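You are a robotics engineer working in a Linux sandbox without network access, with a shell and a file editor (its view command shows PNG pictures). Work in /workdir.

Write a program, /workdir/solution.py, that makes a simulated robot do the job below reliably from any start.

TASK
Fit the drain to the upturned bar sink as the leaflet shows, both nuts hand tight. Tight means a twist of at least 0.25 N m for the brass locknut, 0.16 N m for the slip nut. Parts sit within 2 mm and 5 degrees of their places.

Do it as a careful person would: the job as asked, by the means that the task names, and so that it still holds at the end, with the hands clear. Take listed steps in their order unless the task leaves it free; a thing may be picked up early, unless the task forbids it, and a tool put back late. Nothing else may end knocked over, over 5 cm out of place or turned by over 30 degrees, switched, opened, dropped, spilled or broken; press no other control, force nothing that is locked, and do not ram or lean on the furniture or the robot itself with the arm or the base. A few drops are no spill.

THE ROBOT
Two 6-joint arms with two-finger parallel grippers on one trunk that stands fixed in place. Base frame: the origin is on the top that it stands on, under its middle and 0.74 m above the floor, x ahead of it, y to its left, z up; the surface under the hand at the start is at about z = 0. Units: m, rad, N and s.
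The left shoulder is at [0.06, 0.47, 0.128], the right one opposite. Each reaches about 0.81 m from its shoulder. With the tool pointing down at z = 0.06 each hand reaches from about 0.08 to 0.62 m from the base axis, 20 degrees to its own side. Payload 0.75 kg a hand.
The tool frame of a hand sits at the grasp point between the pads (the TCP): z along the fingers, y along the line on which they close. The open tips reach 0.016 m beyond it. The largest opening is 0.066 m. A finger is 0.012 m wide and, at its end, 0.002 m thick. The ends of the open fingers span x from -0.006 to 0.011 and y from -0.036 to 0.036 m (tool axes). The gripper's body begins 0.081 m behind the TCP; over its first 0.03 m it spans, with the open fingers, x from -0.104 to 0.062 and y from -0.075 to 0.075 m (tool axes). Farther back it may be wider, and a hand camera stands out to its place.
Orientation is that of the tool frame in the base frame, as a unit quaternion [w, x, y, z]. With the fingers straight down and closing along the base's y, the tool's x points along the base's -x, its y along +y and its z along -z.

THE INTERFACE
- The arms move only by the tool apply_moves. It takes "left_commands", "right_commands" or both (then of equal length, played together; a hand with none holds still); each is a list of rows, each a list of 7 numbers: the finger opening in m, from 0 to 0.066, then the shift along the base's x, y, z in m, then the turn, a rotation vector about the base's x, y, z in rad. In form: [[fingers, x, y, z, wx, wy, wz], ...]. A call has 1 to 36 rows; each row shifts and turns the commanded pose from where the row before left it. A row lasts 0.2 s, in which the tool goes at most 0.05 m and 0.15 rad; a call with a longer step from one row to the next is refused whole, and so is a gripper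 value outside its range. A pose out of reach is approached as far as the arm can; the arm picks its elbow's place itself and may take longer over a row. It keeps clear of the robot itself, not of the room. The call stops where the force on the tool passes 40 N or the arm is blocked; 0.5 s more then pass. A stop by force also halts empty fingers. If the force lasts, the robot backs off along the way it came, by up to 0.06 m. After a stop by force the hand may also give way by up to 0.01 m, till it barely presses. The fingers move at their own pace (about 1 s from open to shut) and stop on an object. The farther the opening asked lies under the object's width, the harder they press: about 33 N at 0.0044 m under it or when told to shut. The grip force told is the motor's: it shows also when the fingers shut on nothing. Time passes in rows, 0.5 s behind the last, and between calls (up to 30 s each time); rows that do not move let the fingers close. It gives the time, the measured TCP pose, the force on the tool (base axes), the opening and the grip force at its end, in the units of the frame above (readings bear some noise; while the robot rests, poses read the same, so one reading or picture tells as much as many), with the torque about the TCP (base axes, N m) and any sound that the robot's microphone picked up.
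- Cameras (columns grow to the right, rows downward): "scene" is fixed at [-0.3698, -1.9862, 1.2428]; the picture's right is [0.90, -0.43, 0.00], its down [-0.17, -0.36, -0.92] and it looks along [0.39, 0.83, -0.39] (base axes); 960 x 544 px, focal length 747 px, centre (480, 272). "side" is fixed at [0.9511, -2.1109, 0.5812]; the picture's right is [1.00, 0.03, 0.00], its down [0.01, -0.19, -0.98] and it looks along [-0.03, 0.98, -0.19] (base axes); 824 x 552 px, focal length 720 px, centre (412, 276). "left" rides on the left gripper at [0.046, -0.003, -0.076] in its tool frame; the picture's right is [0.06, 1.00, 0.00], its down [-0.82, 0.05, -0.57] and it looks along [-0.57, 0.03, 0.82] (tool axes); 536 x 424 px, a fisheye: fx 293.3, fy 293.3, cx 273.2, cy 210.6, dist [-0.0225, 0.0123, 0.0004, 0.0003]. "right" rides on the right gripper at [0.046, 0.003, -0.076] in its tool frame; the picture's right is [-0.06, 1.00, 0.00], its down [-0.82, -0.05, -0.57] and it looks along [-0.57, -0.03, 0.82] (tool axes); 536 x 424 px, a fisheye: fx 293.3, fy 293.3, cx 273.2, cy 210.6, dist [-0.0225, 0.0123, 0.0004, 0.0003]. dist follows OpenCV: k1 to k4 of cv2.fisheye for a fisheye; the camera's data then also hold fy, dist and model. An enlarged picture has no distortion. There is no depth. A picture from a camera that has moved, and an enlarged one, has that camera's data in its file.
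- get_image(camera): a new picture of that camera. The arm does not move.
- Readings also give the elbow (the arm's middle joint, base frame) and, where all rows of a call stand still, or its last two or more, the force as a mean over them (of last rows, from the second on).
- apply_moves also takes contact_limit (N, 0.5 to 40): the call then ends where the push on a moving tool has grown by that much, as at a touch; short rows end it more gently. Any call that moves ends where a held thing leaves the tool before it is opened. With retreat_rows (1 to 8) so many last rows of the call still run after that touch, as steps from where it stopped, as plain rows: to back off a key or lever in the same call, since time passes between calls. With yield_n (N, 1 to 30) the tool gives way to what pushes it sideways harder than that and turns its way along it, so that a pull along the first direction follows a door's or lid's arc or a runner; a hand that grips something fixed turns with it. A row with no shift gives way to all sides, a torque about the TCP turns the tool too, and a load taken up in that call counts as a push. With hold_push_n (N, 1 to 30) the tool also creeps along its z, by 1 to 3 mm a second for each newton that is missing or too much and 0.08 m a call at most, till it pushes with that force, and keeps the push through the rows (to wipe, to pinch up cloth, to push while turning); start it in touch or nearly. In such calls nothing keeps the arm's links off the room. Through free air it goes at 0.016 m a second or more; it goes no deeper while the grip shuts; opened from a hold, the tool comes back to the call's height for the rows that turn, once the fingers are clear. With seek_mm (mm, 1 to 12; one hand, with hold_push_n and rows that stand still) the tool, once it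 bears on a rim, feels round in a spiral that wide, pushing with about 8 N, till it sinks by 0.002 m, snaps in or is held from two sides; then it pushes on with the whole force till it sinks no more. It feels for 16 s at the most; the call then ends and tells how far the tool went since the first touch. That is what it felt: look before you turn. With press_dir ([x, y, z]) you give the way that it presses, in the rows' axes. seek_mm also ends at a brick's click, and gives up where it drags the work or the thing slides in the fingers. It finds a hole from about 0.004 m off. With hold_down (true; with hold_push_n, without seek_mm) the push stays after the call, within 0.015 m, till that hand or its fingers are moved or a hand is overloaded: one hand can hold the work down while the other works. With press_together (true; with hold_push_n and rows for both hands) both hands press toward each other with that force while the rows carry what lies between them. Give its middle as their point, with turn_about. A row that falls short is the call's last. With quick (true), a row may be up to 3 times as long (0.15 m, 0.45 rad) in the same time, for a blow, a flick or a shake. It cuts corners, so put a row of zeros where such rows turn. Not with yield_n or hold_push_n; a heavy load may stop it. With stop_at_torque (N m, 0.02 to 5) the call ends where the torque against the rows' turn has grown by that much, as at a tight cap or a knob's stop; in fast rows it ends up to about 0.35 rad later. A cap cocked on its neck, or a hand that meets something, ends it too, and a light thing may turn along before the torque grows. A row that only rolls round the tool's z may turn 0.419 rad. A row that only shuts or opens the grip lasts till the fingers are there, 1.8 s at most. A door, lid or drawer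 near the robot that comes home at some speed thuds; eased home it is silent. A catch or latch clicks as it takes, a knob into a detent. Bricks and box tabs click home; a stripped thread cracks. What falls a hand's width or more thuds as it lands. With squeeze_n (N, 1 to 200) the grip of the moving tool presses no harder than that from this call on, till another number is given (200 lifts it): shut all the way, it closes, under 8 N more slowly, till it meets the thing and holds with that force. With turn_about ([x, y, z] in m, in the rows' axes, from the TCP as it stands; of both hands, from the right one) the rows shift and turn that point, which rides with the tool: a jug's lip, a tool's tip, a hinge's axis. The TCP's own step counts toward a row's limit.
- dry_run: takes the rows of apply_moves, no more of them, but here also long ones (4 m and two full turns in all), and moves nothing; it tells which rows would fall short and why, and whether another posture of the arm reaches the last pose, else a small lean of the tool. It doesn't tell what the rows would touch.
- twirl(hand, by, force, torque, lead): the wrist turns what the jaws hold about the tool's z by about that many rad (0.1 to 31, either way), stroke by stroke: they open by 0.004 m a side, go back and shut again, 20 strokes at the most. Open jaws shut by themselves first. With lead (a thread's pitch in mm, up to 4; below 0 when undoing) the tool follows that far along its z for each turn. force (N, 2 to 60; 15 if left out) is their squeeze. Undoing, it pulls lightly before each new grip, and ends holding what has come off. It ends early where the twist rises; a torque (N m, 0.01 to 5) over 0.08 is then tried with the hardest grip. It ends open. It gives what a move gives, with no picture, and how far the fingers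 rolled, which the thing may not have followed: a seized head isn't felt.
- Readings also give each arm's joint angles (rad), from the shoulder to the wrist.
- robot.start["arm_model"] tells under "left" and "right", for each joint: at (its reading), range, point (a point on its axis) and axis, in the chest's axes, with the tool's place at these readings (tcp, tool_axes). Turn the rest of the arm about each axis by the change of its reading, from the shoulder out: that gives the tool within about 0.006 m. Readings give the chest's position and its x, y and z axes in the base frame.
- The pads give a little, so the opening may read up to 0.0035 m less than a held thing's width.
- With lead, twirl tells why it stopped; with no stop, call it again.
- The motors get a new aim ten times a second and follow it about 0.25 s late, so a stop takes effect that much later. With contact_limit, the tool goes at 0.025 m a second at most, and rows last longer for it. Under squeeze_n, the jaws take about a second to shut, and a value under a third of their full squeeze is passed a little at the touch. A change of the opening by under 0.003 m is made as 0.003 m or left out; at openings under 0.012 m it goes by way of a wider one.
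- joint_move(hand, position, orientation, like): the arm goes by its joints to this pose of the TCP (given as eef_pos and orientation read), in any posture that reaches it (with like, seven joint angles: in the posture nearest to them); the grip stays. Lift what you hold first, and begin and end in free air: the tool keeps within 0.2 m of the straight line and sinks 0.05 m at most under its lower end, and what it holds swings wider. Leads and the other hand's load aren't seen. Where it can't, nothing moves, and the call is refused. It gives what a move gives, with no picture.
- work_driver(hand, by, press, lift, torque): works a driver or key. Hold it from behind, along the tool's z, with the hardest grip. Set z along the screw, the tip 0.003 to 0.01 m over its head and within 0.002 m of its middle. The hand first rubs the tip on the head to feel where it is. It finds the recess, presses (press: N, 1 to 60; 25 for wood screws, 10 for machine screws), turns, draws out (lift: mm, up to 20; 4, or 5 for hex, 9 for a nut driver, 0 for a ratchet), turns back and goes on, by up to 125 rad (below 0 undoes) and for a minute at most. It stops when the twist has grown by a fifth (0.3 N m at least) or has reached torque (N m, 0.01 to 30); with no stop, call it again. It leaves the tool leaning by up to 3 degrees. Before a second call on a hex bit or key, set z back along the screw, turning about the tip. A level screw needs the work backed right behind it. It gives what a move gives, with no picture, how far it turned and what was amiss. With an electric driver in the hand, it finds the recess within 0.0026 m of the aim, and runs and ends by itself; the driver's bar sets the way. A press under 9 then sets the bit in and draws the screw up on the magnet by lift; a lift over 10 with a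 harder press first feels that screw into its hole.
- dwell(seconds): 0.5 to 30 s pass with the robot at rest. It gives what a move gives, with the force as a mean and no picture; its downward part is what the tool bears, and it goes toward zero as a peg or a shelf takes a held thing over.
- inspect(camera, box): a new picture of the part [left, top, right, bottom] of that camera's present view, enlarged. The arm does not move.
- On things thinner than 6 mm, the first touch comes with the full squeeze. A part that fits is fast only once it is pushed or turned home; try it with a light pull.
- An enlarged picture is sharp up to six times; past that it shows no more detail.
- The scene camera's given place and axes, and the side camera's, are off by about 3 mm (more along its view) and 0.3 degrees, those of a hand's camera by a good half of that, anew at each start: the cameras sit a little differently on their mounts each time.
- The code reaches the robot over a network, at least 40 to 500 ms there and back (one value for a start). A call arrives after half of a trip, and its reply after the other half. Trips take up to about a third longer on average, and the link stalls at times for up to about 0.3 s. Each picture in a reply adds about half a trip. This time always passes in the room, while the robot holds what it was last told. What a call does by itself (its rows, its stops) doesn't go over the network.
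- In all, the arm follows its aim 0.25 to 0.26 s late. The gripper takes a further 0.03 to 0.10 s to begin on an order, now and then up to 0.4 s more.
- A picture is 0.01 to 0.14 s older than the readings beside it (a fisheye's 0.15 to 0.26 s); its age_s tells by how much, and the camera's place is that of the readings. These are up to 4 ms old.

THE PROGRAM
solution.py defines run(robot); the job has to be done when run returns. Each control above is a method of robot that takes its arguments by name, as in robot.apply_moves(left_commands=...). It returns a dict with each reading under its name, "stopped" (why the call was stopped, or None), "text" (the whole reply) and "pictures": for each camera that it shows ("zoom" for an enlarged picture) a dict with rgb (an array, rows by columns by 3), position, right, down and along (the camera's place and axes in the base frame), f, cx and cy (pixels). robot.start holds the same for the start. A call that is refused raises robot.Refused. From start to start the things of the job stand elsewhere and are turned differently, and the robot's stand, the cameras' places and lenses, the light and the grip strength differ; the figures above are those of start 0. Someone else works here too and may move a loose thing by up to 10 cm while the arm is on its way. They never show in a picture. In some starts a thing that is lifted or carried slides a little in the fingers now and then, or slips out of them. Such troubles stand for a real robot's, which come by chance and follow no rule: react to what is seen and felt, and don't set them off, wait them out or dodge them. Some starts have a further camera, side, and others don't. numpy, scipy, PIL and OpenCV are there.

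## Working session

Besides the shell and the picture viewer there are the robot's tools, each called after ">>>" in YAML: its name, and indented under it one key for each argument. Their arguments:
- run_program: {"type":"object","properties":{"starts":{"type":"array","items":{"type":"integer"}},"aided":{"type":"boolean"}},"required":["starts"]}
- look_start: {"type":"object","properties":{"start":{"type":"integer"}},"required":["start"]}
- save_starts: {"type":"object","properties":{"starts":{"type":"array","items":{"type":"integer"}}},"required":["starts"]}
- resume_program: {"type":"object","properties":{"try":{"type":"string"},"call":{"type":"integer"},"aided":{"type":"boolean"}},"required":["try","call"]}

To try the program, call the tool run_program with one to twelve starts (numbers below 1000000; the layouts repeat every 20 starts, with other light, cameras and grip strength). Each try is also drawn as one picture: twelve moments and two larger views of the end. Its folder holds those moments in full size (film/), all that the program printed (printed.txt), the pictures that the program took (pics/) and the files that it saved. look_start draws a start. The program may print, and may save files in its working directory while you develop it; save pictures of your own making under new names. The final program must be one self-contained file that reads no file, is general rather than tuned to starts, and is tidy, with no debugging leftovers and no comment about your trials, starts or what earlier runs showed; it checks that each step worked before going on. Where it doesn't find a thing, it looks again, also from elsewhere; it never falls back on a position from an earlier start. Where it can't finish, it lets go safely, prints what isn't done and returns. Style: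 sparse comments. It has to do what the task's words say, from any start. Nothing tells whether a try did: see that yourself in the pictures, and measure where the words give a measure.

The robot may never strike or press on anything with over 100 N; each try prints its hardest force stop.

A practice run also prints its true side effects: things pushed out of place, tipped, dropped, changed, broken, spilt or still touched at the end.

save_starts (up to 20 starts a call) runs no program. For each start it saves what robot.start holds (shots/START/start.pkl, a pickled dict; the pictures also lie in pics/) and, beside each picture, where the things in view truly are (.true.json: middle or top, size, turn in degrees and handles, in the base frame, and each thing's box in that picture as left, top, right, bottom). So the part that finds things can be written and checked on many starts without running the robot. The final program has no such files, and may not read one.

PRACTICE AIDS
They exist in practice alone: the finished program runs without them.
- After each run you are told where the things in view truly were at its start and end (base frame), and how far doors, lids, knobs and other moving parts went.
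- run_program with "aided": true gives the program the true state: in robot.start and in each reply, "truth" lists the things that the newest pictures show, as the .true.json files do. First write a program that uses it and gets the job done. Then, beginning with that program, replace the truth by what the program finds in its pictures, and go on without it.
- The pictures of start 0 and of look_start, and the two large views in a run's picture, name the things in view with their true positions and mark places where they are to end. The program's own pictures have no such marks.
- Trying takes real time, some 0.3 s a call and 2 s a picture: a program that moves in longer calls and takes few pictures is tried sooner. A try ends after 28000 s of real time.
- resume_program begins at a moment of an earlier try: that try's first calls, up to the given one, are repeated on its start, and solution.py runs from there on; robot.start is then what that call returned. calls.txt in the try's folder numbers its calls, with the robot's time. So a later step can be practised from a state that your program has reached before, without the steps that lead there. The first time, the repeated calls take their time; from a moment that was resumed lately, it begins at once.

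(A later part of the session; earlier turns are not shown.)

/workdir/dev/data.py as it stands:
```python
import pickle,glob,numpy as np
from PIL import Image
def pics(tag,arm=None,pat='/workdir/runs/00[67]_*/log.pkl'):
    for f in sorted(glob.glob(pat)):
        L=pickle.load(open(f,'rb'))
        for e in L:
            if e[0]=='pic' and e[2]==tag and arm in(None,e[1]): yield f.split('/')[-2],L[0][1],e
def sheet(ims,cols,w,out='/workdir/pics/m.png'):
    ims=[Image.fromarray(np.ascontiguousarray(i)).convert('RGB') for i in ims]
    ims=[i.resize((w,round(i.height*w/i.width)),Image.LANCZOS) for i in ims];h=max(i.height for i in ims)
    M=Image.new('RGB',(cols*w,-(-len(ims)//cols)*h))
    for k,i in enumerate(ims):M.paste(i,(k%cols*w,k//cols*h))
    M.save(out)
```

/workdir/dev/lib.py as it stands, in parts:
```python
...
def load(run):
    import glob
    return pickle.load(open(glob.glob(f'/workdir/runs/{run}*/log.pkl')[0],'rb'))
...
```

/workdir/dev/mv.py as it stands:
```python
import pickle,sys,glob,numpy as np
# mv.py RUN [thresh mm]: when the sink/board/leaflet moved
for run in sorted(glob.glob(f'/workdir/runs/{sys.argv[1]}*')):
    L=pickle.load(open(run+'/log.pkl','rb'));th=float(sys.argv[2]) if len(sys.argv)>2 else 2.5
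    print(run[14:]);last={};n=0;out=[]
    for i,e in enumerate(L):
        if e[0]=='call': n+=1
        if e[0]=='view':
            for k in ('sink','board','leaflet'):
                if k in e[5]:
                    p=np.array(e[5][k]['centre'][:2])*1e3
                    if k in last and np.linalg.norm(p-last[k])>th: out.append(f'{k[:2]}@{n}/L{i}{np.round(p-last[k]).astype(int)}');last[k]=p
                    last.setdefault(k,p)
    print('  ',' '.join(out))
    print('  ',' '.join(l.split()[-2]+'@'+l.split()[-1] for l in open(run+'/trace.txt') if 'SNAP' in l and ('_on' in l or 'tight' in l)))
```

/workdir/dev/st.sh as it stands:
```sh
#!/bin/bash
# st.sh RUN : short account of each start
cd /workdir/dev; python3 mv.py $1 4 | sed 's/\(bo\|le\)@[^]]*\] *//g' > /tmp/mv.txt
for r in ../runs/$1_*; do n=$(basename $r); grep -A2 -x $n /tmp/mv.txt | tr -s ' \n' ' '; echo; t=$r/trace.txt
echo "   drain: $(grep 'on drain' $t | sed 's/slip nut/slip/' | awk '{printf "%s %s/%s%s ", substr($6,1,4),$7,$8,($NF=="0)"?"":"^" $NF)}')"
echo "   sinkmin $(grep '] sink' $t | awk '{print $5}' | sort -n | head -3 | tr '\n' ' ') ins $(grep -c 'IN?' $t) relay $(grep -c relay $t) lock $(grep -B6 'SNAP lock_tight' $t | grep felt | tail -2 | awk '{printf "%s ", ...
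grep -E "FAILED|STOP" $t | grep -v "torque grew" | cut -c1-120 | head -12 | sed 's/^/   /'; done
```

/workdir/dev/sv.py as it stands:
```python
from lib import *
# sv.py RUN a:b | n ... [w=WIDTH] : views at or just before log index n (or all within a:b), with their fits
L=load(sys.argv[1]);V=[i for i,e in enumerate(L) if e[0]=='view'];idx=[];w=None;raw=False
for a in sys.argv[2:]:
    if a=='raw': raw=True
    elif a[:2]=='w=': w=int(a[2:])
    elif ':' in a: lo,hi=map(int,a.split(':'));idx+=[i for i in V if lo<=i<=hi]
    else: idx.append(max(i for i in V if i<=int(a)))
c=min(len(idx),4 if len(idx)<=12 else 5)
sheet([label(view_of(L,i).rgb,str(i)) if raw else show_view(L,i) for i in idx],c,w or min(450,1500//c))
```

>>> run_program:
  starts: [20,13,14,15,16,17,18,19,23,25,27,26]
  aided: true

```text
start 20: the program ran to its end; ended at 903 s after 610 calls; force stops 0; side effects: none; picture: runs/059_start20/film.png
truly, at the start (base frame, m): drain gasket middle [0.285, -0.182, 0.023], turned -87.0 degrees; friction washer middle [0.289, -0.278, 0.022], turned -87.0 degrees; flanged tailpiece middle [0.46, -0.223, 0.058], turned -87.0 degrees; brass locknut middle [0.4, -0.145, 0.019], turned 95.0 degrees; slip nut middle [0.434, -0.305, 0.022], turned -133.0 degrees; drain parts board middle [0.37, -0.227, 0.01], turned -87.0 degrees; sink drain leaflet middle [0.628, -0.242, 0.133], turned -90.0 degrees; upturned bar sink middle [0.352, 0.04, 0.076], turned -90.0 degrees
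truly, at the end (base frame, m): drain gasket middle [0.349, 0.043, 0.107], turned -110.0 degrees; friction washer middle [0.349, 0.043, 0.111], turned -44.0 degrees; flanged tailpiece middle [0.35, 0.043, 0.197], turned -58.0 degrees; brass locknut middle [0.35, 0.043, 0.119], turned 65.0 degrees; slip nut middle [0.35, 0.043, 0.149], turned -69.0 degrees; drain parts board middle [0.37, -0.227, 0.01], turned -87.0 degrees
real 1239 cpu 34 pictures 226

start 13: the program ran to its end; ended at 845 s after 600 calls; force stops 0; side effects: none; picture: runs/059_start13/film.png
truly, at the start (base frame, m): drain gasket middle [0.261, -0.074, 0.023], turned -86.0 degrees; friction washer middle [0.268, -0.17, 0.022], turned -86.0 degrees; flanged tailpiece middle [0.437, -0.11, 0.058], turned -86.0 degrees; brass locknut middle [0.359, -0.067, 0.019], turned -86.0 degrees; slip nut middle [0.394, -0.194, 0.022], turned 92.0 degrees; upturned bar sink middle [0.352, 0.14, 0.076], turned -90.0 degrees; drain parts board middle [0.348, -0.116, 0.01], turned -86.0 degrees; sink drain leaflet middle [0.605, -0.097, 0.133], turned -87.0 degrees
truly, at the end (base frame, m): drain gasket middle [0.351, 0.14, 0.107], turned -52.0 degrees; friction washer middle [0.352, 0.14, 0.111], turned -51.0 degrees; flanged tailpiece middle [0.351, 0.141, 0.197], turned -78.0 degrees; brass locknut middle [0.351, 0.14, 0.119], turned -77.0 degrees; slip nut middle [0.351, 0.14, 0.149], turned 78.0 degrees; upturned bar sink middle [0.351, 0.14, 0.076], turned -90.0 degrees
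real 1117 cpu 35 pictures 210

start 14: the program ran to its end; ended at 9532 s after 9871 calls; force stops 0; side effects: none; picture: runs/059_start14/film.png
truly, at the start (base frame, m): drain gasket middle [0.269, -0.072, 0.023], turned -90.0 degrees; friction washer middle [0.269, -0.168, 0.022], turned -90.0 degrees; flanged tailpiece middle [0.442, -0.12, 0.058], turned -90.0 degrees; brass locknut middle [0.387, -0.044, 0.019], turned 153.0 degrees; slip nut middle [0.448, -0.209, 0.022], turned 98.0 degrees; upturned bar sink middle [0.352, 0.14, 0.076], turned -90.0 degrees; drain parts board middle [0.352, -0.12, 0.01], turned -90.0 degrees; sink drain leaflet middle [0.614, -0.15, 0.133], turned -95.0 degrees
truly, at the end (base frame, m): drain gasket middle [0.353, 0.139, 0.107], turned -52.0 degrees; friction washer middle [0.353, 0.14, 0.111], turned -43.0 degrees; flanged tailpiece middle [0.455, -0.051, 0.029], turned 0.0 degrees; brass locknut middle [0.352, 0.14, 0.119], turned 169.0 degrees; slip nut middle [0.448, -0.209, 0.022], turned 98.0 degrees; upturned bar sink middle [0.352, 0.14, 0.076], turned -90.0 degrees; drain parts board middle [0.352, -0.12, 0.01], turned -90.0 degrees
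 to be seen.
Trying again: the tailpiece is not to be seen.
Trying again: the tailpiece is not to be seen.
Trying again: the tailpiece is not to be seen.
Trying again: the tailpiece is not to be seen.
Trying again: the tailpiece is not to be seen.
Trying again: the tailpiece is not to be seen.
Trying again: the tailpiece is not to be seen.
Trying again: the tailpiece is not where it was.
Trying again: the tailpiece is not where it was.
Trying again: the tailpiece is not where it was.
Trying again: the tailpiece is not to be seen.
Trying again: the tailpiece is not to be seen.
Trying again: the tailpiece is not to be seen.
Trying again: the tailpiece is not where it was.
Trying again: the tailpiece is not to be seen.
Trying again: the tailpiece is not where it was.
Trying again: the tailpiece is not where it was.
Trying again: the tailpiece is not to be seen.
Trying again: the tailpiece is not where it was.
Trying again: the tailpiece is not to be seen.
Trying again: the tailpiece is not to be seen.
Trying again: the tailpiece is not to be seen.
Trying again: the tailpiece is not to be seen.
Trying again: the tailpiece is not to be seen.
Trying again: the tailpiece is not to be seen.
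Trying again: the tailpiece is not to be seen.
Trying again: the tailpiece is not where it was.
Trying again: the tailpiece is not to be seen.
Trying again: the tailpiece is not where it was.
Trying again: the tailpiece is not to be seen.
Trying again: the tailpiece is not to be seen.
Trying again: the tailpiece is not where it was.
Trying again: the tailpiece is not to be seen.
Trying again: the tailpiece is not to be seen.
Trying again: the tailpiece is not to be seen.
Trying again: the tailpiece is not to be seen.
Trying again: the tailpiece is not to be seen.
Trying again: the tailpiece is not where it was.
Trying again: the tailpiece is not where it was.
Trying again: the tailpiece is not where it was.
Trying again: the tailpiece is not to be seen.
Trying again: the tailpiece is not to be seen.
Trying again: the tailpiece is not to be seen.
Trying again: the tailpiece is not to be seen.
Trying again: the tailpiece is not to be seen.
Trying again: the tailpiece is not to be seen.
Trying again: the tailpiece is not to be seen.
Trying again: the tailpiece is not to be seen.
Trying again: the tailpiece is not to be seen.
Trying again: the tailpiece is not to be seen.
Not done: the tailpiece is not fitted.
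Not done: the slip nut is not fitted.
real 12182 cpu 2709 pictures 6663

start 15: the program ran to its end; ended at 898 s after 645 calls; force stops 0; side effects: none; picture: runs/059_start15/film.png
truly, at the start (base frame, m): drain gasket middle [0.145, -0.073, 0.023], turned -87.0 degrees; friction washer middle [0.15, -0.169, 0.022], turned -87.0 degrees; flanged tailpiece middle [0.321, -0.112, 0.058], turned -87.0 degrees; brass locknut middle [0.229, -0.104, 0.019], turned 19.0 degrees; slip nut middle [0.35, -0.203, 0.019], turned 94.0 degrees; drain parts board middle [0.231, -0.117, 0.01], turned -87.0 degrees; sink drain leaflet middle [0.514, -0.097, 0.133], turned -96.0 degrees; screen panel middle [0.76, 0.37, 0.149], turned -90.0 degrees; upturned bar sink middle [0.252, 0.14, 0.076], turned -90.0 degrees
truly, at the end (base frame, m): drain gasket middle [0.249, 0.144, 0.107], turned -62.0 degrees; friction washer middle [0.249, 0.145, 0.111], turned -40.0 degrees; flanged tailpiece middle [0.25, 0.144, 0.197], turned -81.0 degrees; brass locknut middle [0.249, 0.144, 0.119], turned 6.0 degrees; slip nut middle [0.249, 0.144, 0.149], turned 159.0 degrees; upturned bar sink middle [0.249, 0.144, 0.076], turned -91.0 degrees
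real 1198 cpu 37 pictures 230

start 16: the program ran to its end; ended at 1096 s after 636 calls; force stops 0; side effects: none; picture: runs/059_start16/film.png
truly, at the start (base frame, m): drain gasket middle [0.163, -0.065, 0.023], turned -87.0 degrees; friction washer middle [0.167, -0.161, 0.022], turned -87.0 degrees; flanged tailpiece middle [0.338, -0.105, 0.058], turned -87.0 degrees; brass locknut middle [0.368, -0.202, 0.015], turned 25.0 degrees; slip nut middle [0.254, -0.049, 0.022], turned -122.0 degrees; upturned bar sink middle [0.252, 0.14, 0.076], turned -90.0 degrees; drain parts board middle [0.248, -0.109, 0.01], turned -87.0 degrees; sink drain leaflet middle [0.522, -0.15, 0.133], turned -90.0 degrees
truly, at the end (base frame, m): drain gasket middle [0.25, 0.141, 0.107], turned -53.0 degrees; friction washer middle [0.252, 0.141, 0.111], turned -55.0 degrees; flanged tailpiece middle [0.252, 0.142, 0.197], turned -83.0 degrees; brass locknut middle [0.251, 0.141, 0.119], turned 41.0 degrees; slip nut middle [0.251, 0.141, 0.149], turned 138.0 degrees; upturned bar sink middle [0.251, 0.141, 0.076], turned -90.0 degrees; sink drain leaflet middle [0.522, -0.15, 0.133], turned -90.0 degrees
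Trying again: the locknut sits badly in the fingers.
Trying again: the locknut sits badly in the fingers.
real 1349 cpu 38 pictures 231

start 17: the program ran to its end; ended at 910 s after 632 calls; force stops 0; side effects: none; picture: runs/059_start17/film.png
truly, at the start (base frame, m): drain gasket middle [0.269, -0.122, 0.023], turned -90.0 degrees; friction washer middle [0.269, -0.218, 0.022], turned -90.0 degrees; flanged tailpiece middle [0.442, -0.17, 0.058], turned -90.0 degrees; brass locknut middle [0.352, -0.089, 0.019], turned 166.0 degrees; slip nut middle [0.364, -0.248, 0.022], turned -156.0 degrees; upturned bar sink middle [0.352, 0.09, 0.076], turned -90.0 degrees; drain parts board middle [0.352, -0.17, 0.01], turned -90.0 degrees; sink drain leaflet middle [0.613, -0.195, 0.133], turned -92.0 degrees
truly, at the end (base frame, m): drain gasket middle [0.344, 0.097, 0.107], turned -44.0 degrees; friction washer middle [0.344, 0.097, 0.111], turned -44.0 degrees; flanged tailpiece middle [0.344, 0.098, 0.197], turned -43.0 degrees; brass locknut middle [0.344, 0.098, 0.119], turned -167.0 degrees; slip nut middle [0.344, 0.098, 0.149], turned -131.0 degrees; drain parts board middle [0.351, -0.17, 0.01], turned -90.0 degrees; upturned bar sink middle [0.344, 0.098, 0.076], turned -91.0 degrees
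Trying again: the slip nut is not where it was.
real 1209 cpu 39 pictures 228

start 18: the program ran to its end; ended at 1248 s after 668 calls; force stops 0; side effects: none; picture: runs/059_start18/film.png
truly, at the start (base frame, m): drain gasket middle [0.213, -0.058, 0.023], turned -92.0 degrees; friction washer middle [0.21, -0.153, 0.022], turned -92.0 degrees; flanged tailpiece middle [0.384, -0.112, 0.058], turned -92.0 degrees; brass locknut middle [0.311, -0.061, 0.019], turned -92.0 degrees; slip nut middle [0.418, -0.044, 0.022], turned -122.0 degrees; upturned bar sink middle [0.302, 0.14, 0.076], turned -90.0 degrees; drain parts board middle [0.294, -0.108, 0.01], turned -92.0 degrees; sink drain leaflet middle [0.572, -0.15, 0.133], turned -90.0 degrees
truly, at the end (base frame, m): drain gasket middle [0.302, 0.141, 0.107], turned -49.0 degrees; friction washer middle [0.301, 0.142, 0.111], turned -36.0 degrees; flanged tailpiece middle [0.301, 0.142, 0.197], turned -89.0 degrees; brass locknut middle [0.301, 0.142, 0.119], turned -72.0 degrees; slip nut middle [0.301, 0.142, 0.149], turned -30.0 degrees; upturned bar sink middle [0.301, 0.142, 0.076], turned -90.0 degrees
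real 1445 cpu 39 pictures 253

start 19: the program ran to its end; ended at 1373 s after 860 calls; force stops 0; side effects: none; picture: runs/059_start19/film.png
truly, at the start (base frame, m): drain gasket middle [0.207, -0.062, 0.023], turned -94.0 degrees; friction washer middle [0.201, -0.158, 0.022], turned -94.0 degrees; flanged tailpiece middle [0.377, -0.121, 0.058], turned -94.0 degrees; brass locknut middle [0.406, -0.19, 0.019], turned 79.0 degrees; slip nut middle [0.403, -0.06, 0.022], turned 91.0 degrees; upturned bar sink middle [0.302, 0.14, 0.076], turned -90.0 degrees; drain parts board middle [0.287, -0.116, 0.01], turned -94.0 degrees; sink drain leaflet middle [0.581, -0.198, 0.133], turned -91.0 degrees
truly, at the end (base frame, m): drain gasket middle [0.298, 0.138, 0.107], turned -34.0 degrees; friction washer middle [0.299, 0.139, 0.111], turned -45.0 degrees; flanged tailpiece middle [0.298, 0.139, 0.197], turned -88.0 degrees; brass locknut middle [0.298, 0.138, 0.119], turned 82.0 degrees; slip nut middle [0.298, 0.138, 0.149], turned 88.0 degrees; upturned bar sink middle [0.298, 0.138, 0.076], turned -89.0 degrees; sink drain leaflet middle [0.581, -0.198, 0.133], turned -91.0 degrees
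Trying again: the slip nut is not where it was.
real 1578 cpu 51 pictures 348

start 23: the program ran to its end; ended at 6936 s after 4640 calls; force stops 0; side effects: none; picture: runs/059_start23/film.png
truly, at the start (base frame, m): drain gasket middle [0.194, -0.105, 0.023], turned -78.0 degrees; friction washer middle [0.213, -0.199, 0.022], turned -78.0 degrees; flanged tailpiece middle [0.373, -0.116, 0.058], turned -78.0 degrees; brass locknut middle [0.372, -0.044, 0.019], turned 84.0 degrees; slip nut middle [0.314, -0.216, 0.022], turned 168.0 degrees; drain parts board middle [0.285, -0.135, 0.01], turned -78.0 degrees; sink drain leaflet middle [0.546, -0.107, 0.133], turned -91.0 degrees; upturned bar sink middle [0.302, 0.14, 0.076], turned -90.0 degrees; screen panel middle [0.81, 0.37, 0.149], turned -90.0 degrees
truly, at the end (base frame, m): drain gasket middle [0.29, 0.148, 0.107], turned -55.0 degrees; friction washer middle [0.29, 0.148, 0.111], turned -35.0 degrees; flanged tailpiece middle [0.29, 0.148, 0.197], turned -71.0 degrees; brass locknut middle [0.29, 0.147, 0.119], turned 75.0 degrees; slip nut middle [0.29, 0.147, 0.241], turned 174.0 degrees; upturned bar sink middle [0.29, 0.147, 0.076], turned -90.0 degrees; drain parts board middle [0.285, -0.136, 0.01], turned -79.0 degrees
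Trying again: the locknut is not where it was.
Trying again: the left arm was stopped in row 6 (left hand): the held thing left the tool; the commanded pose is now the measured one.
Trying again: the slip nut is not to be seen.
Trying again: the slip nut is not to be seen.
Trying again: the slip nut is not to be seen.
Trying again: the slip nut is not where it was.
Trying again: the slip nut is not to be seen.
Trying again: the slip nut is not where it was.
Trying again: the slip nut is not to be seen.
Trying again: the slip nut is not where it was.
Trying again: the slip nut is not where it was.
Trying again: the slip nut is not where it was.
Trying again: the slip nut is not where it was.
Trying again: the slip nut is not where it was.
Trying again: the slip nut is not to be seen.
Trying again: the slip nut is not where it was.
Trying again: the slip nut is not to be seen.
Trying again: the slip nut is not where it was.
Trying again: the slip nut is not to be seen.
Trying again: the slip nut is not where it was.
Trying again: the slip nut is not where it was.
Trying again: the slip nut is not to be seen.
Trying again: the slip nut is not where it was.
Trying again: the slip nut is not to be seen.
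Trying again: the slip nut is not where it was.
Trying again: the slip nut is not to be seen.
Trying again: the slip nut is not to be seen.
Trying again: the slip nut is not where it was.
Trying again: the slip nut is not to be seen.
Trying again: the slip nut is not to be seen.
Trying again: the slip nut is not where it was.
Trying again: the slip nut is not where it was.
Trying again: the slip nut is not to be seen.
Trying again: the slip nut is not where it was.
Trying again: the slip nut is not where it was.
Trying again: the slip nut is not where it was.
Trying again: the slip nut is not where it was.
Trying again: the slip nut is not where it was.
Trying again: the slip nut is not where it was.
Trying again: the slip nut is not to be seen.
Trying again: the slip nut is not to be seen.
Trying again: the slip nut is not to be seen.
Trying again: the slip nut is not to be seen.
Trying again: the slip nut is not where it was.
Not done: the slip nut is not fitted.
real 6586 cpu 923 pictures 2406

start 25: the program ran to its end; ended at 853 s after 600 calls; force stops 0; side effects: none; picture: runs/059_start25/film.png
truly, at the start (base frame, m): drain gasket middle [0.126, -0.092, 0.023], turned -85.0 degrees; friction washer middle [0.135, -0.187, 0.022], turned -85.0 degrees; flanged tailpiece middle [0.303, -0.124, 0.058], turned -85.0 degrees; brass locknut middle [0.201, -0.069, 0.019], turned -4.0 degrees; slip nut middle [0.319, -0.229, 0.018], turned 13.0 degrees; upturned bar sink middle [0.202, 0.14, 0.076], turned -90.0 degrees; sink drain leaflet middle [0.47, -0.151, 0.133], turned -89.0 degrees; drain parts board middle [0.213, -0.132, 0.01], turned -85.0 degrees; rough butcher block middle [0.77, -0.36, 0.155], turned -90.0 degrees
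truly, at the end (base frame, m): drain gasket middle [0.2, 0.142, 0.107], turned -114.0 degrees; friction washer middle [0.199, 0.143, 0.111], turned -35.0 degrees; flanged tailpiece middle [0.2, 0.142, 0.197], turned -83.0 degrees; brass locknut middle [0.199, 0.142, 0.119], turned -2.0 degrees; slip nut middle [0.199, 0.142, 0.149], turned -7.0 degrees; upturned bar sink middle [0.199, 0.142, 0.076], turned -91.0 degrees; sink drain leaflet middle [0.47, -0.151, 0.133], turned -89.0 degrees; screen panel middle [0.71, 0.37, 0.149], turned -90.0 degrees
Trying again: the locknut is not where it was.
real 1133 cpu 37 pictures 209

start 27: the program ran to its end; ended at 974 s after 650 calls; force stops 0; side effects: none; picture: runs/059_start27/film.png
truly, at the start (base frame, m): drain gasket middle [0.212, -0.069, 0.023], turned -86.0 degrees; friction washer middle [0.218, -0.164, 0.022], turned -86.0 degrees; flanged tailpiece middle [0.388, -0.105, 0.058], turned -86.0 degrees; brass locknut middle [0.31, -0.062, 0.019], turned -86.0 degrees; slip nut middle [0.369, -0.212, 0.018], turned -27.0 degrees; sink drain leaflet middle [0.564, -0.182, 0.133], turned -86.0 degrees; drain parts board middle [0.298, -0.111, 0.01], turned -86.0 degrees; upturned bar sink middle [0.302, 0.14, 0.076], turned -90.0 degrees
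truly, at the end (base frame, m): drain gasket middle [0.297, 0.144, 0.107], turned -52.0 degrees; friction washer middle [0.298, 0.146, 0.111], turned -46.0 degrees; flanged tailpiece middle [0.298, 0.145, 0.197], turned -79.0 degrees; brass locknut middle [0.297, 0.145, 0.119], turned -72.0 degrees; slip nut middle [0.297, 0.145, 0.149], turned -20.0 degrees; upturned bar sink middle [0.297, 0.145, 0.076], turned -91.0 degrees; sink drain leaflet middle [0.564, -0.182, 0.133], turned -86.0 degrees
real 1243 cpu 37 pictures 225

start 26: the program ran to its end; ended at 1032 s after 647 calls; force stops 0; side effects: none; picture: runs/059_start26/film.png
truly, at the start (base frame, m): drain gasket middle [0.219, -0.072, 0.023], turned -90.0 degrees; friction washer middle [0.219, -0.168, 0.022], turned -90.0 degrees; flanged tailpiece middle [0.392, -0.12, 0.058], turned -90.0 degrees; brass locknut middle [0.322, -0.048, 0.019], turned 104.0 degrees; slip nut middle [0.31, -0.194, 0.022], turned -109.0 degrees; upturned bar sink middle [0.302, 0.14, 0.076], turned -90.0 degrees; drain parts board middle [0.302, -0.12, 0.01], turned -90.0 degrees; sink drain leaflet middle [0.561, -0.127, 0.133], turned -86.0 degrees
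truly, at the end (base frame, m): drain gasket middle [0.296, 0.145, 0.107], turned -59.0 degrees; friction washer middle [0.296, 0.144, 0.111], turned -38.0 degrees; flanged tailpiece middle [0.298, 0.145, 0.197], turned -83.0 degrees; brass locknut middle [0.297, 0.144, 0.119], turned 131.0 degrees; slip nut middle [0.297, 0.144, 0.149], turned -160.0 degrees; upturned bar sink middle [0.297, 0.144, 0.076], turned -91.0 degrees; drain parts board middle [0.302, -0.12, 0.01], turned -90.0 degrees
real 1309 cpu 36 pictures 235
```

```bash
cd /workdir/dev; ./st.sh 059 2>&1 | cut -c1-260
```

```text
059_start13 gask_on@79 wash_on@125 lock_on@173 lock_tight@261 tail_on@315 slip_on@391 slip_tight@599 
   drain: gask 0.71/0.99 wash 0.62/1.00 lock 0.74/0.34 tail 0.61/0.00 slip 0.58/0.29 
   sinkmin 0.59 0.62 0.67  ins 2 relay 2 lock 0.50 0.53  slip 0.41 0.66  fric [0.5 0.6 0.6 0.8 0.7 1. ] [0.5 0.7 0.4 0.8 0.7 0.7]
059_start14 gask_on@95 wash_on@178 lock_on@268 lock_tight@360 
   drain: gask 0.69/0.99 wash 0.56/0.98 lock 0.76/0.67 tail 0.28/0.00^93) tail 0.24/0.00^93) tail 0.30/0.00^93) tail 0.20/0.00^93) tail 0.25/0.00^93) tail 0.24/0.00^93) tail 0.23/0.00^93) tail 0.25/0.00^93) tail 0.24/0.00^93) tail 0.27/0.00^93) tail 0.24/0.00^
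   sinkmin 0.57 0.57 0.57  ins 0 relay 2 lock 0.48 0.60  slip  fric [0.4 0.6 0.5 0.8 0.7 0.4] [0.5 0.6 0.4 0.8 0.7 0.4]
   [219 L460 246s] STOP stopped in row 6 (left hand): the held thing left the tool; the commanded pose is now the measured 
   [219 L460 246s] FAILED the left arm was stopped in row 6 (left hand): the held thing left the tool; the commanded pose i
   [422 L879 546s] FAILED the tailpiece is not where it was
   [578 L1310 689s] FAILED the tailpiece is not to be seen
   [733 L1740 839s] FAILED the tailpiece is not to be seen
   [886 L2162 985s] FAILED the tailpiece is not to be seen
   [1041 L2592 1129s] FAILED the tailpiece is not to be seen
   [1197 L3026 1275s] FAILED the tailpiece is not to be seen
   [1355 L3468 1420s] FAILED the tailpiece is not to be seen
   [1513 L3910 1564s] FAILED the tailpiece is not to be seen
   [1672 L4356 1706s] FAILED the tailpiece is not to be seen
   [1828 L4790 1848s] FAILED the tailpiece is not to be seen
059_start15 si@642/L1249[-3 4] gask_on@86 wash_on@131 lock_on@173 lock_tight@273 tail_on@326 slip_on@430 slip_tight@643 
   drain: gask 0.50/0.98 wash 0.55/1.00 lock 0.72/0.73 tail 0.52/0.00 slip 0.63/0.50 
   sinkmin 0.59 0.60 0.62  ins 4 relay 1 lock 0.45 0.57  slip 0.46 0.54  fric [0.4 0.6 0.6 0.8 0.7 0.7] [0.4 0.8 0.9 0.8 0.7 1. ]
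059_start16 gask_on@84 wash_on@130 lock_on@203 lock_tight@303 tail_on@354 slip_on@407 slip_tight@635 
   drain: gask 0.64/0.98 wash 0.58/1.00 lock 0.73/0.64 tail 0.61/0.00 slip 0.57/0.32 
   sinkmin 0.61 0.62 0.64  ins 2 relay 0 lock 0.43 0.52  slip 0.38 0.71  fric [0.5 0.7 0.8 0.8 0.7 0.4] [0.5 0.7 0.7 0.8 0.7 1. ]
   [147 L332 213s] FAILED the locknut sits badly in the fingers
   [148 L333 216s] FAILED the locknut sits badly in the fingers
059_start17 si@229/L494[-4 4] si@267/L552[-3 3] gask_on@81 wash_on@123 lock_on@164 lock_tight@268 tail_on@321 slip_on@406 slip_tight@631 
   drain: gask 0.70/0.97 wash 0.62/1.00 lock 0.75/0.44 tail 0.72/0.00 slip 0.53/0.40 
   sinkmin 0.60 0.64 0.68  ins 2 relay 2 lock 0.48 0.57  slip 0.41 0.75  fric [0.5 0.7 0.7 0.8 0.7 0.6] [0.5 0.6 0.4 0.8 0.7 0.5]
   [325 L682 460s] FAILED the slip nut is not where it was
059_start18 gask_on@107 wash_on@148 lock_on@194 lock_tight@294 tail_on@369 slip_on@474 slip_tight@667 
   drain: gask 0.69/0.81^14) gask 0.71/0.98 wash 0.59/1.00 lock 0.79/0.63 tail 0.74/0.00 slip 0.52/0.37 
   sinkmin 0.65 0.66 0.68  ins 4 relay 1 lock 0.20 0.57  slip 0.38 0.86  fric [0.4 0.6 0.6 0.8 0.7 0.4] [0.9 0.6 0.5 0.4 0.6 1. ]
059_start19 si@117/L256[-8 -3] si@263/L590[5 1] gask_on@299 wash_on@341 lock_on@414 lock_tight@520 tail_on@571 slip_on@632 slip_tight@859 
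   drain: gask 0.64/0.80^22) gask 0.25/0.41^32) gask 0.36/0.72^32) gask 0.45/0.72^22) gask 0.61/0.98^22) gask 0.62/0.73^18) gask 0.62/0.80^22) gask 0.56/0.99 wash 0.59/1.00 lock 0.75/0.63 tail 0.69/0.00 slip 0.65/0.25 
   sinkmin 0.64 0.65 0.68  ins 2 relay 2 lock 0.47 0.72  slip 0.28 0.80  fric [0.6 0.6 1.  0.8 0.6 0.4] [0.5 0.6 0.4 0.8 0.7 0.7]
   [576 L1233 860s] FAILED the slip nut is not where it was
059_start20 gask_on@80 wash_on@130 lock_on@175 lock_tight@298 tail_on@356 slip_on@417 slip_tight@609 
   drain: gask 0.63/1.00 wash 0.69/1.00 lock 0.79/0.59 tail 0.70/0.00 slip 0.55/0.26 
   sinkmin 0.66 0.66 0.67  ins 3 relay 0 lock 0.37 0.51  slip 0.45 0.56  fric [0.6 0.7 0.8 0.8 0.4 0.8] [0.9 0.6 0.4 0.8 0.7 1. ]
059_start23 si@112/L245[-6 3] si@148/L325[-6 4] gask_on@250 wash_on@295 lock_on@377 lock_tight@560 tail_on@611 
   drain: gask 0.74/0.81^22) gask 0.67/0.82^24) gask 0.71/0.61^21) gask 0.76/0.55^21) gask 0.68/0.82^20) gask 0.62/0.99 wash 0.62/1.00 lock 0.61/0.49 tail 0.49/0.00 slip 0.24/0.07^24) slip 0.35/0.13^24) slip 0.25/0.15^24) slip 0.23/-0.02^24) slip 0.21/0.11^24)
   sinkmin 0.61 0.61 0.62  ins 4 relay 3 lock 0.48 0.57  slip  fric [0.4 0.7 0.7 0.8 0.7 0.4] [0.4 0.6 0.4 0.8 0.7 1. ]
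   [300 L689 371s] FAILED the locknut is not where it was
   [325 L728 414s] STOP stopped in row 6 (left hand): the held thing left the tool; the commanded pose is now the measured 
   [325 L728 414s] FAILED the left arm was stopped in row 6 (left hand): the held thing left the tool; the commanded pose i
   [826 L1850 1155s] FAILED the slip nut is not to be seen
   [931 L2215 1312s] FAILED the slip nut is not to be seen
   [1036 L2580 1469s] FAILED the slip nut is not to be seen
   [1121 L2903 1598s] FAILED the slip nut is not where it was
   [1227 L3269 1754s] FAILED the slip nut is not to be seen
   [1309 L3565 1880s] FAILED the slip nut is not where it was
   [1416 L3940 2035s] FAILED the slip nut is not to be seen
   [1505 L4276 2169s] FAILED the slip nut is not where it was
   [1579 L4580 2281s] FAILED the slip nut is not where it was
059_start25 gask_on@80 wash_on@123 lock_on@176 lock_tight@268 tail_on@319 slip_on@393 slip_tight@599 
   drain: gask 0.56/1.00 wash 0.62/1.00 lock 0.76/0.71 tail 0.53/0.00 slip 0.58/0.54 
   sinkmin 0.64 0.64 0.65  ins 2 relay 1 lock 0.47 0.54  slip 0.43 0.51  fric [0.6 0.7 0.6 0.8 0.7 0.6] [0.5 0.5 0.4 0.8 0.7 0.6]
   [128 L337 145s] FAILED the locknut is not where it was
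059_start26 si@645/L1257[-5 4] gask_on@80 wash_on@131 lock_on@176 lock_tight@284 tail_on@335 slip_on@440 slip_tight@646 
   drain: gask 0.67/1.00 wash 0.66/1.00 lock 0.81/0.55 tail 0.66/0.00 slip 0.67/0.35 
   sinkmin 0.62 0.66 0.66  ins 4 relay 1 lock 0.49 0.53  slip 0.52  fric [0.4 0.6 0.4 0.8 0.7 0.4] [0.5 0.6 0.4 0.8 0.7 1. ]
059_start27 si@648/L1257[-5 5] gask_on@85 wash_on@133 lock_on@176 lock_tight@272 tail_on@328 slip_on@407 slip_tight@649 
   drain: gask 0.65/0.95 wash 0.55/1.00 lock 0.82/0.57 tail 0.74/0.00 slip 0.69/0.41 
   sinkmin 0.64 0.64 0.66  ins 2 relay 1 lock 0.44 0.62  slip 0.46 0.74  fric [0.4 0.4 0.4 0.8 0.7 0.4] [0.4 0.5 0.4 0.8 0.7 0.4]
```

```bash
cd /workdir/dev; grep -n -A45 "SNAP lock_tight" ../runs/059_start14/trace.txt | cut -c1-230; python3 - <<'E'
from lib import *
L=load('059_start14');last=None
for i,e in enumerate(L[:1400]):
    if e[0]=='view':
        t=e[5].get('tailpiece');k=t and (tuple(t['centre']),t['tilt'])
        if k!=last: print(i,t);last=k
E
```

```text
189:[360 L712 490s] SNAP lock_tight 360
190-[366 L722 502s] spot tailpiece 0.43 0.14 0.00 [ 413.8 -201.4  115.1] 2.07 err (array([ -42.8, -149.4,   32.1]), 93)
191-[367 L726 502s] spot tailpiece 0.40 0.14 0.00 [439.6 -88.4 121.6] 4.31 err (array([-11.4, -36.8,  38.8]), 93)
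192-[368 L730 502s] spot tailpiece 0.46 0.21 0.00 [ 399.6 -235.   213.3] 3.10 err (array([ -57.4, -186.1,  130.4]), 93)
193-[369 L734 502s] spot tailpiece 0.45 0.26 0.00 [ 408.3 -205.7  211.2] 1.45 err (array([ -47.4, -153.5,  128.2]), 93)
194-[370 L738 502s] spot tailpiece 0.44 0.17 0.00 [340.2 -44.4 221.3] 2.37 err (array([-117. ,    7. ,  138.4]), 93)
195-[371 L742 502s] spot tailpiece 0.40 0.25 0.00 [ 478.3 -258.4  206.6] 3.09 err (array([  26. , -208.4,  123.7]), 93)
196-[375 L750 507s] spot tailpiece 0.41 0.09 0.00 [434.8 -82.3 121.4] 2.40 err (array([-20.1, -33.6,  38.4]), 93)
197-[376 L754 507s] spot tailpiece 0.48 0.23 0.00 [ 398.2 -233.2  216.8] 3.50 err (array([ -59.9, -183.2,  133.9]), 93)
198-[377 L758 507s] spot tailpiece 0.42 0.15 0.00 [341.8 -44.  220.7] 2.48 err (array([-115.5,    7.3,  137.7]), 93)
199-[378 L762 507s] spot tailpiece 0.40 0.24 0.00 [ 404.3 -204.   207. ] 2.90 err (array([ -48. , -152.7,  124. ]), 93)
200-[382 L770 512s] spot tailpiece 0.46 0.16 0.00 [459.9 -83.4 117.6] 0.85 err (array([  4.5, -33.1,  34.6]), 93)
201-[383 L774 512s] spot tailpiece 0.40 0.11 0.00 [418.3 -69.5 117.3] 2.95 err (array([-34.5, -20.2,  34.4]), 93)
202-[384 L778 512s] spot tailpiece 0.52 0.19 0.00 [ 441.8 -233.7  217.9] 3.54 err (array([ -10., -182.,  135.]), 93)
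203-[385 L782 512s] spot tailpiece 0.46 0.16 0.00 [ 484.8 -302.2  217. ] 7.78 err (array([  33.2, -257.7,  134.5]), 93)
204-[386 L786 512s] spot tailpiece 0.45 0.26 0.00 [ 514.3 -256.3  221.3] 3.46 err (array([  56.6, -207.1,  138.4]), 93)
205-[387 L790 512s] spot tailpiece 0.40 0.13 0.00 [ 387.  -107.9  221.3] 5.05 err (array([-63.4, -57.7, 138.5]), 93)
206-[391 L798 518s] spot tailpiece 0.46 0.12 0.00 [ 64.8 -59.3 126.8] 2.04 err (array([-388.8,   -9.7,   43.9]), 93)
207-[392 L802 518s] spot tailpiece 0.44 0.08 0.00 [246.4  30.8 118.3] 0.54 err (array([-209. ,   81.4,   35.3]), 93)
208-[393 L806 518s] spot tailpiece 0.61 0.22 0.00 [110.2 -88.7 218.1] 0.63 err (array([-345.3,  -37.4,  135.1]), 93)
209-[394 L810 518s] spot tailpiece 0.55 0.18 0.00 [ 122.9 -103.3  220.9] 1.21 err (array([-332.8,  -53.1,  137.9]), 93)
210-[395 L814 518s] spot tailpiece 0.54 0.20 0.00 [287.7 -10.8 225. ] 1.42 err (array([-167.2,   41.5,  142. ]), 93)
211-[396 L818 518s] spot tailpiece 0.45 0.25 0.00 [ 343.5 -221.8  223.1] 1.77 err (array([-112.3, -169.4,  140.1]), 93)
212-[400 L826 524s] spot tailpiece 0.42 0.23 0.00 [ 488.8 -567.5  116.7] 1.21 err (array([  34.6, -517.3,   33.7]), 93)
213-[401 L830 524s] spot tailpiece 0.41 0.14 0.00 [ 434.9 -229.   119.4] 2.75 err (array([ -17.5, -178.1,   36.4]), 93)
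214-[402 L834 524s] spot tailpiece 0.43 0.13 0.00 [ 362.6 -239.   217.4] 1.20 err (array([ -91.4, -187.4,  134.4]), 93)
215-[403 L838 524s] spot tailpiece 0.41 0.21 0.00 [ 398.5 -266.4  218.9] 7.09 err (array([ -56.3, -208.7,  136.4]), 93)
216-[408 L847 532s] spot tailpiece 0.55 0.30 0.00 [337.8 162.9 226. ] 1.77 err (array([-117.5,  215.5,  143.1]), 93)
217-[409 L851 532s] spot tailpiece 0.51 0.21 0.00 [150.5 102.2 230.1] 1.72 err (array([-306. ,  153.8,  147.2]), 93)
218-[410 L855 532s] spot tailpiece 0.48 0.19 0.00 [121.7  75.8 223.4] 4.66 err (array([-337.4,  125.3,  140.6]), 93)
219-[414 L863 537s] spot tailpiece 0.52 0.51 0.00 [351.8 162.  211.6] 9.21 err (array([-99.1, 205.5, 129.3]), 93)
220-[414 L863 537s] plan tailpiece 0.06 left 0.00 -80.94
221-[418 L871 543s]   sight 0.53 [349.1 166.2 202.9] 14.87 err (array([-100.2,  204.5,  121.7]), 93) F [ 5.2 -5.6  3.7]
222-[420 L875 545s]   sight 0.52 [349.  169.4 194.7] 18.85 err (array([-99.5, 204.2, 114.6]), 93) F [ 7.  -6.7  3. ]
223-[422 L879 546s]   sight 0.30 [349.4 166.8 193.5] 17.48 err (array([-98.9, 203.1, 113. ]), 93) F [ 6.  -6.8  2.4]
224-[422 L879 546s] FAILED the tailpiece is not where it was
225-[427 L888 552s] sink 0.63 [359.7 137.7 152.7] [0.5 0.9 0.1]
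226-[428 L892 552s]   on drain tailpiece 0.28 0.00 [ -0.4  -0.3 103.3] [ 2.4 -3.4] [28.1] ([0.455, -0.051, 0.029], [0.003, 0.055], 93)
227-[431 L899 555s] sink 0.71 [360.6 137.4 151.6] [0.2 0.8 0.4]
228-[432 L903 555s]   on drain tailpiece 0.24 0.00 [-0.2  0.9 98.8] [2.1 0.7] [23.6] ([0.455, -0.051, 0.029], [0.003, 0.055], 93)
229-[435 L910 561s] sink 0.60 [359.2 137.6 151.3] [ 0.2 -0.1  0.2]
230-[436 L914 561s]   on drain tailpiece 0.30 0.00 [ -1.7   0.8 101.1] [-1.8 -2. ] [30.] ([0.455, -0.051, 0.029], [0.003, 0.055], 93)
231-[440 L922 565s] spot tailpiece 0.59 0.32 0.00 [338.9 164.2 215.4] 1.60 err (array([-114.9,  216.1,  132.4]), 93)
232-[441 L926 565s] spot tailpiece 0.54 0.23 0.00 [107.9  92.8 228. ] 2.90 err (array([-349.3,  142.1,  145.1]), 93)
233-[442 L930 565s] spot tailpiece 0.52 0.19 0.00 [140.9 119.5 221.1] 2.42 err (array([-316.4,  170.3,  138.1]), 93)
234-[447 L939 575s] spot tailpiece 0.42 0.15 0.00 [439.2 -91.5 122.5] 5.20 err (array([-11.6, -38.1,  39.7]), 93)
0 {'name': 'flanged tailpiece', 'centre': [0.442, -0.12, 0.058], 'size': [0.038, 0.038, 0.108], 'yaw': -90.0, 'tilt': 0, 'foot_top_z': [0.004, 0.112]}
401 {'name': 'flanged tailpiece', 'centre': [0.455, -0.051, 0.029], 'size': [0.038, 0.038, 0.108], 'yaw': -1.0, 'tilt': 93, 'foot_top_z': [0.003, 0.054]}
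```

```bash
cd /workdir/dev; grep -n -A62 "SNAP tail_on" ../runs/059_start23/trace.txt | cut -c1-230
```

```text
343:[611 L1228 869s] SNAP tail_on 611
344-[611 L1228 869s] plan slip nut 2.09 right 51.57 79.43
345-[611 L1228 869s] relay 0.20 0.03 [293.8 -69.2  30.3]
346-[616 L1237 879s]   sight 0.71 [ 316.3 -214.9   28.1] 0.38 err (array([ 2.2,  2.1, -3.1]), 0) F [1.9 0.2 3.5]
347-[618 L1241 882s]   sight 0.70 [ 316.4 -214.6   27.8] 0.38 err (array([ 2.3,  2.4, -3.4]), 0) F [0.3 0.7 2.9]
348-[620 L1245 883s]   sight 0.68 [ 316.3 -214.7   27.9] 0.44 err (array([ 2.2,  2.3, -3.3]), 0) F [-0.1  1.5  3.9]
349-[624 L1249 890s]   down [ 1.  -0.3  0.8] [2.4 0.6 3. ]
350-[625 L1252 890s]   sight 0.68 [ 316.  -214.7   27.6] 0.45 err (array([ 1.9,  2.3, -3.6]), 0) F [2.4 0.6 3. ]
351-[625 L1252 890s]   off [-0.4 -0.5 -0.4] [ 0.6 -0.1  0.4]
352-[628 L1258 894s]   held 0.50 [ 3.  -0.1  0.1] [0.1 0.2] 50.00
353-[634 L1264 905s]   down [-0.2  0.9  0.1] [0.2 1.6 3. ]
354-[641 L1275 919s]   sight 0.72 [293.6 -73.2  31.5] 0.45 err (array([-1.5, -0.2,  0.4]), 0) F [ 1.7 -4.2  4.2]
355-[643 L1279 921s]   sight 0.74 [293.7 -73.2  31.5] 0.46 err (array([-1.4, -0.1,  0.4]), 0) F [ 1.9 -5.6  2.3]
356-[645 L1283 923s]   sight 0.72 [293.5 -72.9  31.5] 0.51 err (array([-1.6,  0.2,  0.4]), 0) F [-2.6  6.7  1.3]
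357-[651 L1289 932s]   down [ 0.7 -0.4  2.4] [ 1.4 -6.8  9.3]
358-[652 L1292 932s]   sight 0.67 [293.9 -73.8  31.4] 0.39 err (array([-1.2, -0.7,  0.2]), 0) F [ 1.4 -6.8  9.3]
359-[652 L1292 932s]   off [-2.6 -1.3 -2.1] [-0.3 -2.5  2.6]
360-[656 L1298 937s]   held 0.62 [ 2.1  0.  -0.8] [-12.1  -0.5] 48.70
361-[658 L1302 942s]   held 0.61 [ 2.2 -0.  -1. ] [-12.6  -0.6] 48.70
362-[660 L1309 942s]   rel [ 0.7  0.9 34.3] [4.6 5.7] 0.61 0.52 H [ 2.8 -0.   1.6] S [284.9 150.7 254.2] [2.3 1.2] F [ 6.  -8.7  6.2]
363-[661 L1310 945s] SNAP slip_over 661
364-[662 L1314 945s]   rel [-0.8  1.3 30.2] [5.4 4.3] 0.59 0.52 H [ 2.8 -0.   1.7] S [285.6 149.7 254.4] [2.6 1.5] F [-5.5  7.3 -6.1]
365-[664 L1319 946s]   rel [ 1.7  1.6 30.3] [4.8 4.4] 0.59 0.50 H [ 2.8 -0.   1.7] S [285.8 149.6 254.2] [2.8 1.4] F [-2.2  4.9 -4.2]
366-[666 L1324 949s]   rel [ 1.6 -1.5 22.3] [4.4 4.4] 0.60 0.44 H [ 2.8 -0.   1.7] S [285.8 151.9 254.3] [3. 2.] F [ 1.6 -2.3  4.3]
367-[668 L1329 950s]   rel [ 3.3  1.9 19.5] [4.7 4.4] 0.58 0.49 H [2.7 0.  1.8] S [285.6 151.1 255.3] [3.8 1.6] F [ 2.1 -1.8  2.5]
368-[670 L1334 953s]   rel [ 0.7  0.3 13. ] [4.7 3.1] 0.62 0.48 H [2.7 0.  1.8] S [286.2 152.3 254.5] [2.8 2.3] F [ 2.1 -2.4  4.3]
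369-[672 L1339 955s]   rel [1.6 1.7 5.8] [5.1 3.6] 0.61 0.53 H [2.7 0.1 1.7] S [285.9 151.9 256.9] [3.7 2.2] F [ 3.3 -2.1  4.6]
370-[674 L1344 957s]   rel [2.7 1.9 4.9] [5.7 4. ] 0.60 0.55 H [2.7 0.1 1.7] S [285.1 151.1 255.4] [3.9 1.6] F [ 2.1 -2.2  3.6]
371-[676 L1349 958s]   rel [2.2 2.1 4.6] [5.6 4.1] 0.61 0.55 H [2.8 0.1 1.7] S [285.2 150.9 255.3] [4.1 1.7] F [ 1.5 -0.7  3.3]
372-[678 L1354 960s]   rel [-0.1  0.1  1.1] [5.2 3.4] 0.56 0.57 H [2.8 0.  1.7] S [286.2 151.7 255. ] [3.4 2.3] F [ 0.4 -2.4  4. ]
373-[680 L1359 962s]   rel [2.8 1.9 0.5] [6.4 4.2] 0.58 0.54 H [2.8 0.1 1.6] S [285.1 151.2 255.2] [3.8 1.5] F [ 0.1 -0.3  1.1]
374-[682 L1364 964s]   rel [ 2.7  0.6 -0.8] [6.7 3.8] 0.63 0.57 H [2.7 0.2 1.9] S [284.7 151.9 256.5] [3.5 1.3] F [-1.8  1.9 -2.1]
375-[684 L1369 965s]   rel [ 2.1  1.3 -0.3] [6.7 3.9] 0.55 0.56 H [2.8 0.2 1.7] S [284.7 151.6 255.8] [3.6 1.4] F [ 1.1 -0.9  1.5]
376-[686 L1374 967s]   rel [-1.7 -1.3  0.3] [5.8 3.3] 0.62 0.53 H [2.8 0.1 1.7] S [285.5 152.  255.3] [3.2 2.2] F [ 1.3 -2.   3.8]
377-[688 L1379 969s]   rel [-0.2 -0.5  0.2] [5.8 3.9] 0.61 0.49 H [2.8 0.1 1.7] S [285.4 151.4 254.5] [3.5 1.9] F [ 3.  -3.8 10.1]
378-[688 L1379 969s]   IN? [-0.2 -0.5  0.2]
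379-[690 L1384 971s]   rel [2.  1.8 3.5] [5.9 3.7] 0.60 0.54 H [2.8 0.1 1.7] S [285.4 151.3 255.5] [3.8 1.6] F [-4.4  5.5 -6.1]
380-[691 L1388 971s]   rel [2.1 1.8 3.6] [6.  3.8] 0.61 0.54 H [2.7 0.1 1.7] S [285.3 151.4 255.6] [3.8 1.6] F [-4.4  5.5 -6.1]
381-[693 L1393 974s]   rel [-1.9 -1.  -1.3] [4.9 3.7] 0.56 0.54 H [2.9 0.2 1.6] S [286.9 152.4 256. ] [3. 3.] F [ 3.5 -3.   9.6]
382-[695 L1398 976s]   rel [-1.7 -1.4 -1.8] [3.8 4. ] 0.59 0.52 H [2.9 0.2 1.7] S [287.7 152.7 256.2] [2.7 3.6] F [ 5.3 -5.8 14.5]
383-[697 L1404 977s]   rel [-1.8 -0.9 -1.4] [2.7 3.3] 0.52 0.52 H [2.8 0.1 1.5] S [288.3 153.4 255.5] [2.3 4.1] F [ 4.6 -5.6 14.7]
384-[697 L1404 977s]   IN? [-1.8 -0.9 -1.4]
385-[699 L1409 980s]   rel [2.8 5.  5.7] [4.3 2.6] 0.60 0.51 H [2.7 0.1 1.6] S [286.8 150.5 253.4] [2.5 2.1] F [-3.8  6.  -6.5]
386-[700 L1413 980s]   rel [3.6 4.2 4.4] [4.6 4. ] 0.60 0.54 H [2.7 0.1 1.6] S [286.1 151.4 254.7] [3.9 1.9] F [-3.8  6.  -6.5]
387-[702 L1418 982s]   rel [0.6 0.9 2.4] [4.7 4.4] 0.63 0.57 H [2.7 0.  1.6] S [286.  151.1 256.2] [3.9 2.3] F [ 0.4 -2.1  4.7]
388-[704 L1423 984s]   rel [1.2 1.1 2.1] [4.6 4.4] 0.61 0.59 H [2.7 0.  1.5] S [286.4 151.2 256.2] [3.9 2.4] F [ 0.4 -0.7  3. ]
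389-[706 L1429 986s]   rel [ 0.1 -0.4  0.8] [4.6 3.9] 0.54 0.55 H [ 2.7 -0.   1.5] S [286.1 151.9 255.1] [3.4 2.4] F [0.7 0.1 4. ]
390-[708 L1434 988s]   rel [ 0.9  0.3 -1. ] [4.2 5.4] 0.57 0.54 H [ 2.8 -0.   1.5] S [286.  150.6 254.9] [4.3 2.3] F [ 4.5 -4.  12.4]
391-[710 L1440 989s]   rel [ 0.7  0.6 -2. ] [ 1. 11.] 0.57 0.54 H [3.8 0.  1. ] S [285.7 150.8 254.4] [4.  1.9] F [ 4.8 -7.  15.1]
392-[712 L1445 991s]   rel [ 1.1  0.4 -3.3] [-1.1 14. ] 0.59 0.51 H [4.4 0.1 0.8] S [285.3 150.9 254.4] [3.9 1.8] F [ 7.  -6.  15.2]
393-[714 L1450 993s]   rel [ 1.2  0.4 -4.1] [-2.7 16.6] 0.59 0.48 H [4.7 0.1 0.5] S [285.2 151.  254.4] [3.8 1.8] F [ 6.7 -6.  17.2]
394-[716 L1456 995s]   rel [-0.3  0.4 -4.5] [-8.6 20.7] 0.64 0.53 H [ 5.2 -0.1 -0.3] S [286.3 151.4 252.8] [3.6 2.6] F [ 7.8 -8.  20.7]
395-[716 L1456 995s]   IN? [-0.3  0.4 -4.5]
396-[716 L1456 995s] SNAP slip_down 716
397-[722 L1466 1005s] sink 0.63 [286.7 150.2 151.1] [0.  0.3 0.9]
398-[723 L1471 1005s]   on drain slip nut 0.24 0.07 [0.4 1.  5.3] [2. 1.] [21.4 23.8] ([0.29, 0.147, 0.241], [0.219, 0.264], 24)
399-[726 L1478 1010s] sink 0.69 [286.2 147.3 151.3] [-0.6  0.3  0.8]
400-[727 L1483 1010s]   on drain slip nut 0.35 0.13 [-0.4  0.3  5.3] [-1.5 -0.7] [20.2 34.7] ([0.29, 0.147, 0.241], [0.219, 0.264], 24)
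401-[731 L1491 1020s] sink 0.63 [287.6 149.4 150. ] [ 0.2 -0.   0.8]
402-[732 L1496 1020s]   on drain slip nut 0.25 0.15 [ 0.3 -0.   9.5] [1.3 2.2] [22.8 25.4] ([0.29, 0.147, 0.241], [0.219, 0.264], 24)
403-[740 L1514 1035s] spot slip nut 0.48 0.12 0.07 [279.   62.5 129.2] 1.23 err (array([ -10.9,  -84.4, -120.9]), 24)
404-[741 L1523 1035s] spot slip nut 0.45 0.35 -0.64 [290.5 123.3 123.1] 11.67 err (array([   1.4,  -25.3, -126.8]), 24)
405-[742 L1532 1035s] spot slip nut 0.42 0.19 -0.11 [ 469.6 -248.   108.6] 1.54 err (array([ 179.3, -395. , -141.5]), 24)
```

```bash
cd /workdir/dev; python3 sv.py 059_start23 1228 1309 1334 1354 1379 1393 1404 1434 1440 1456 1466 1491 w=375
```

```text
(no output)
```

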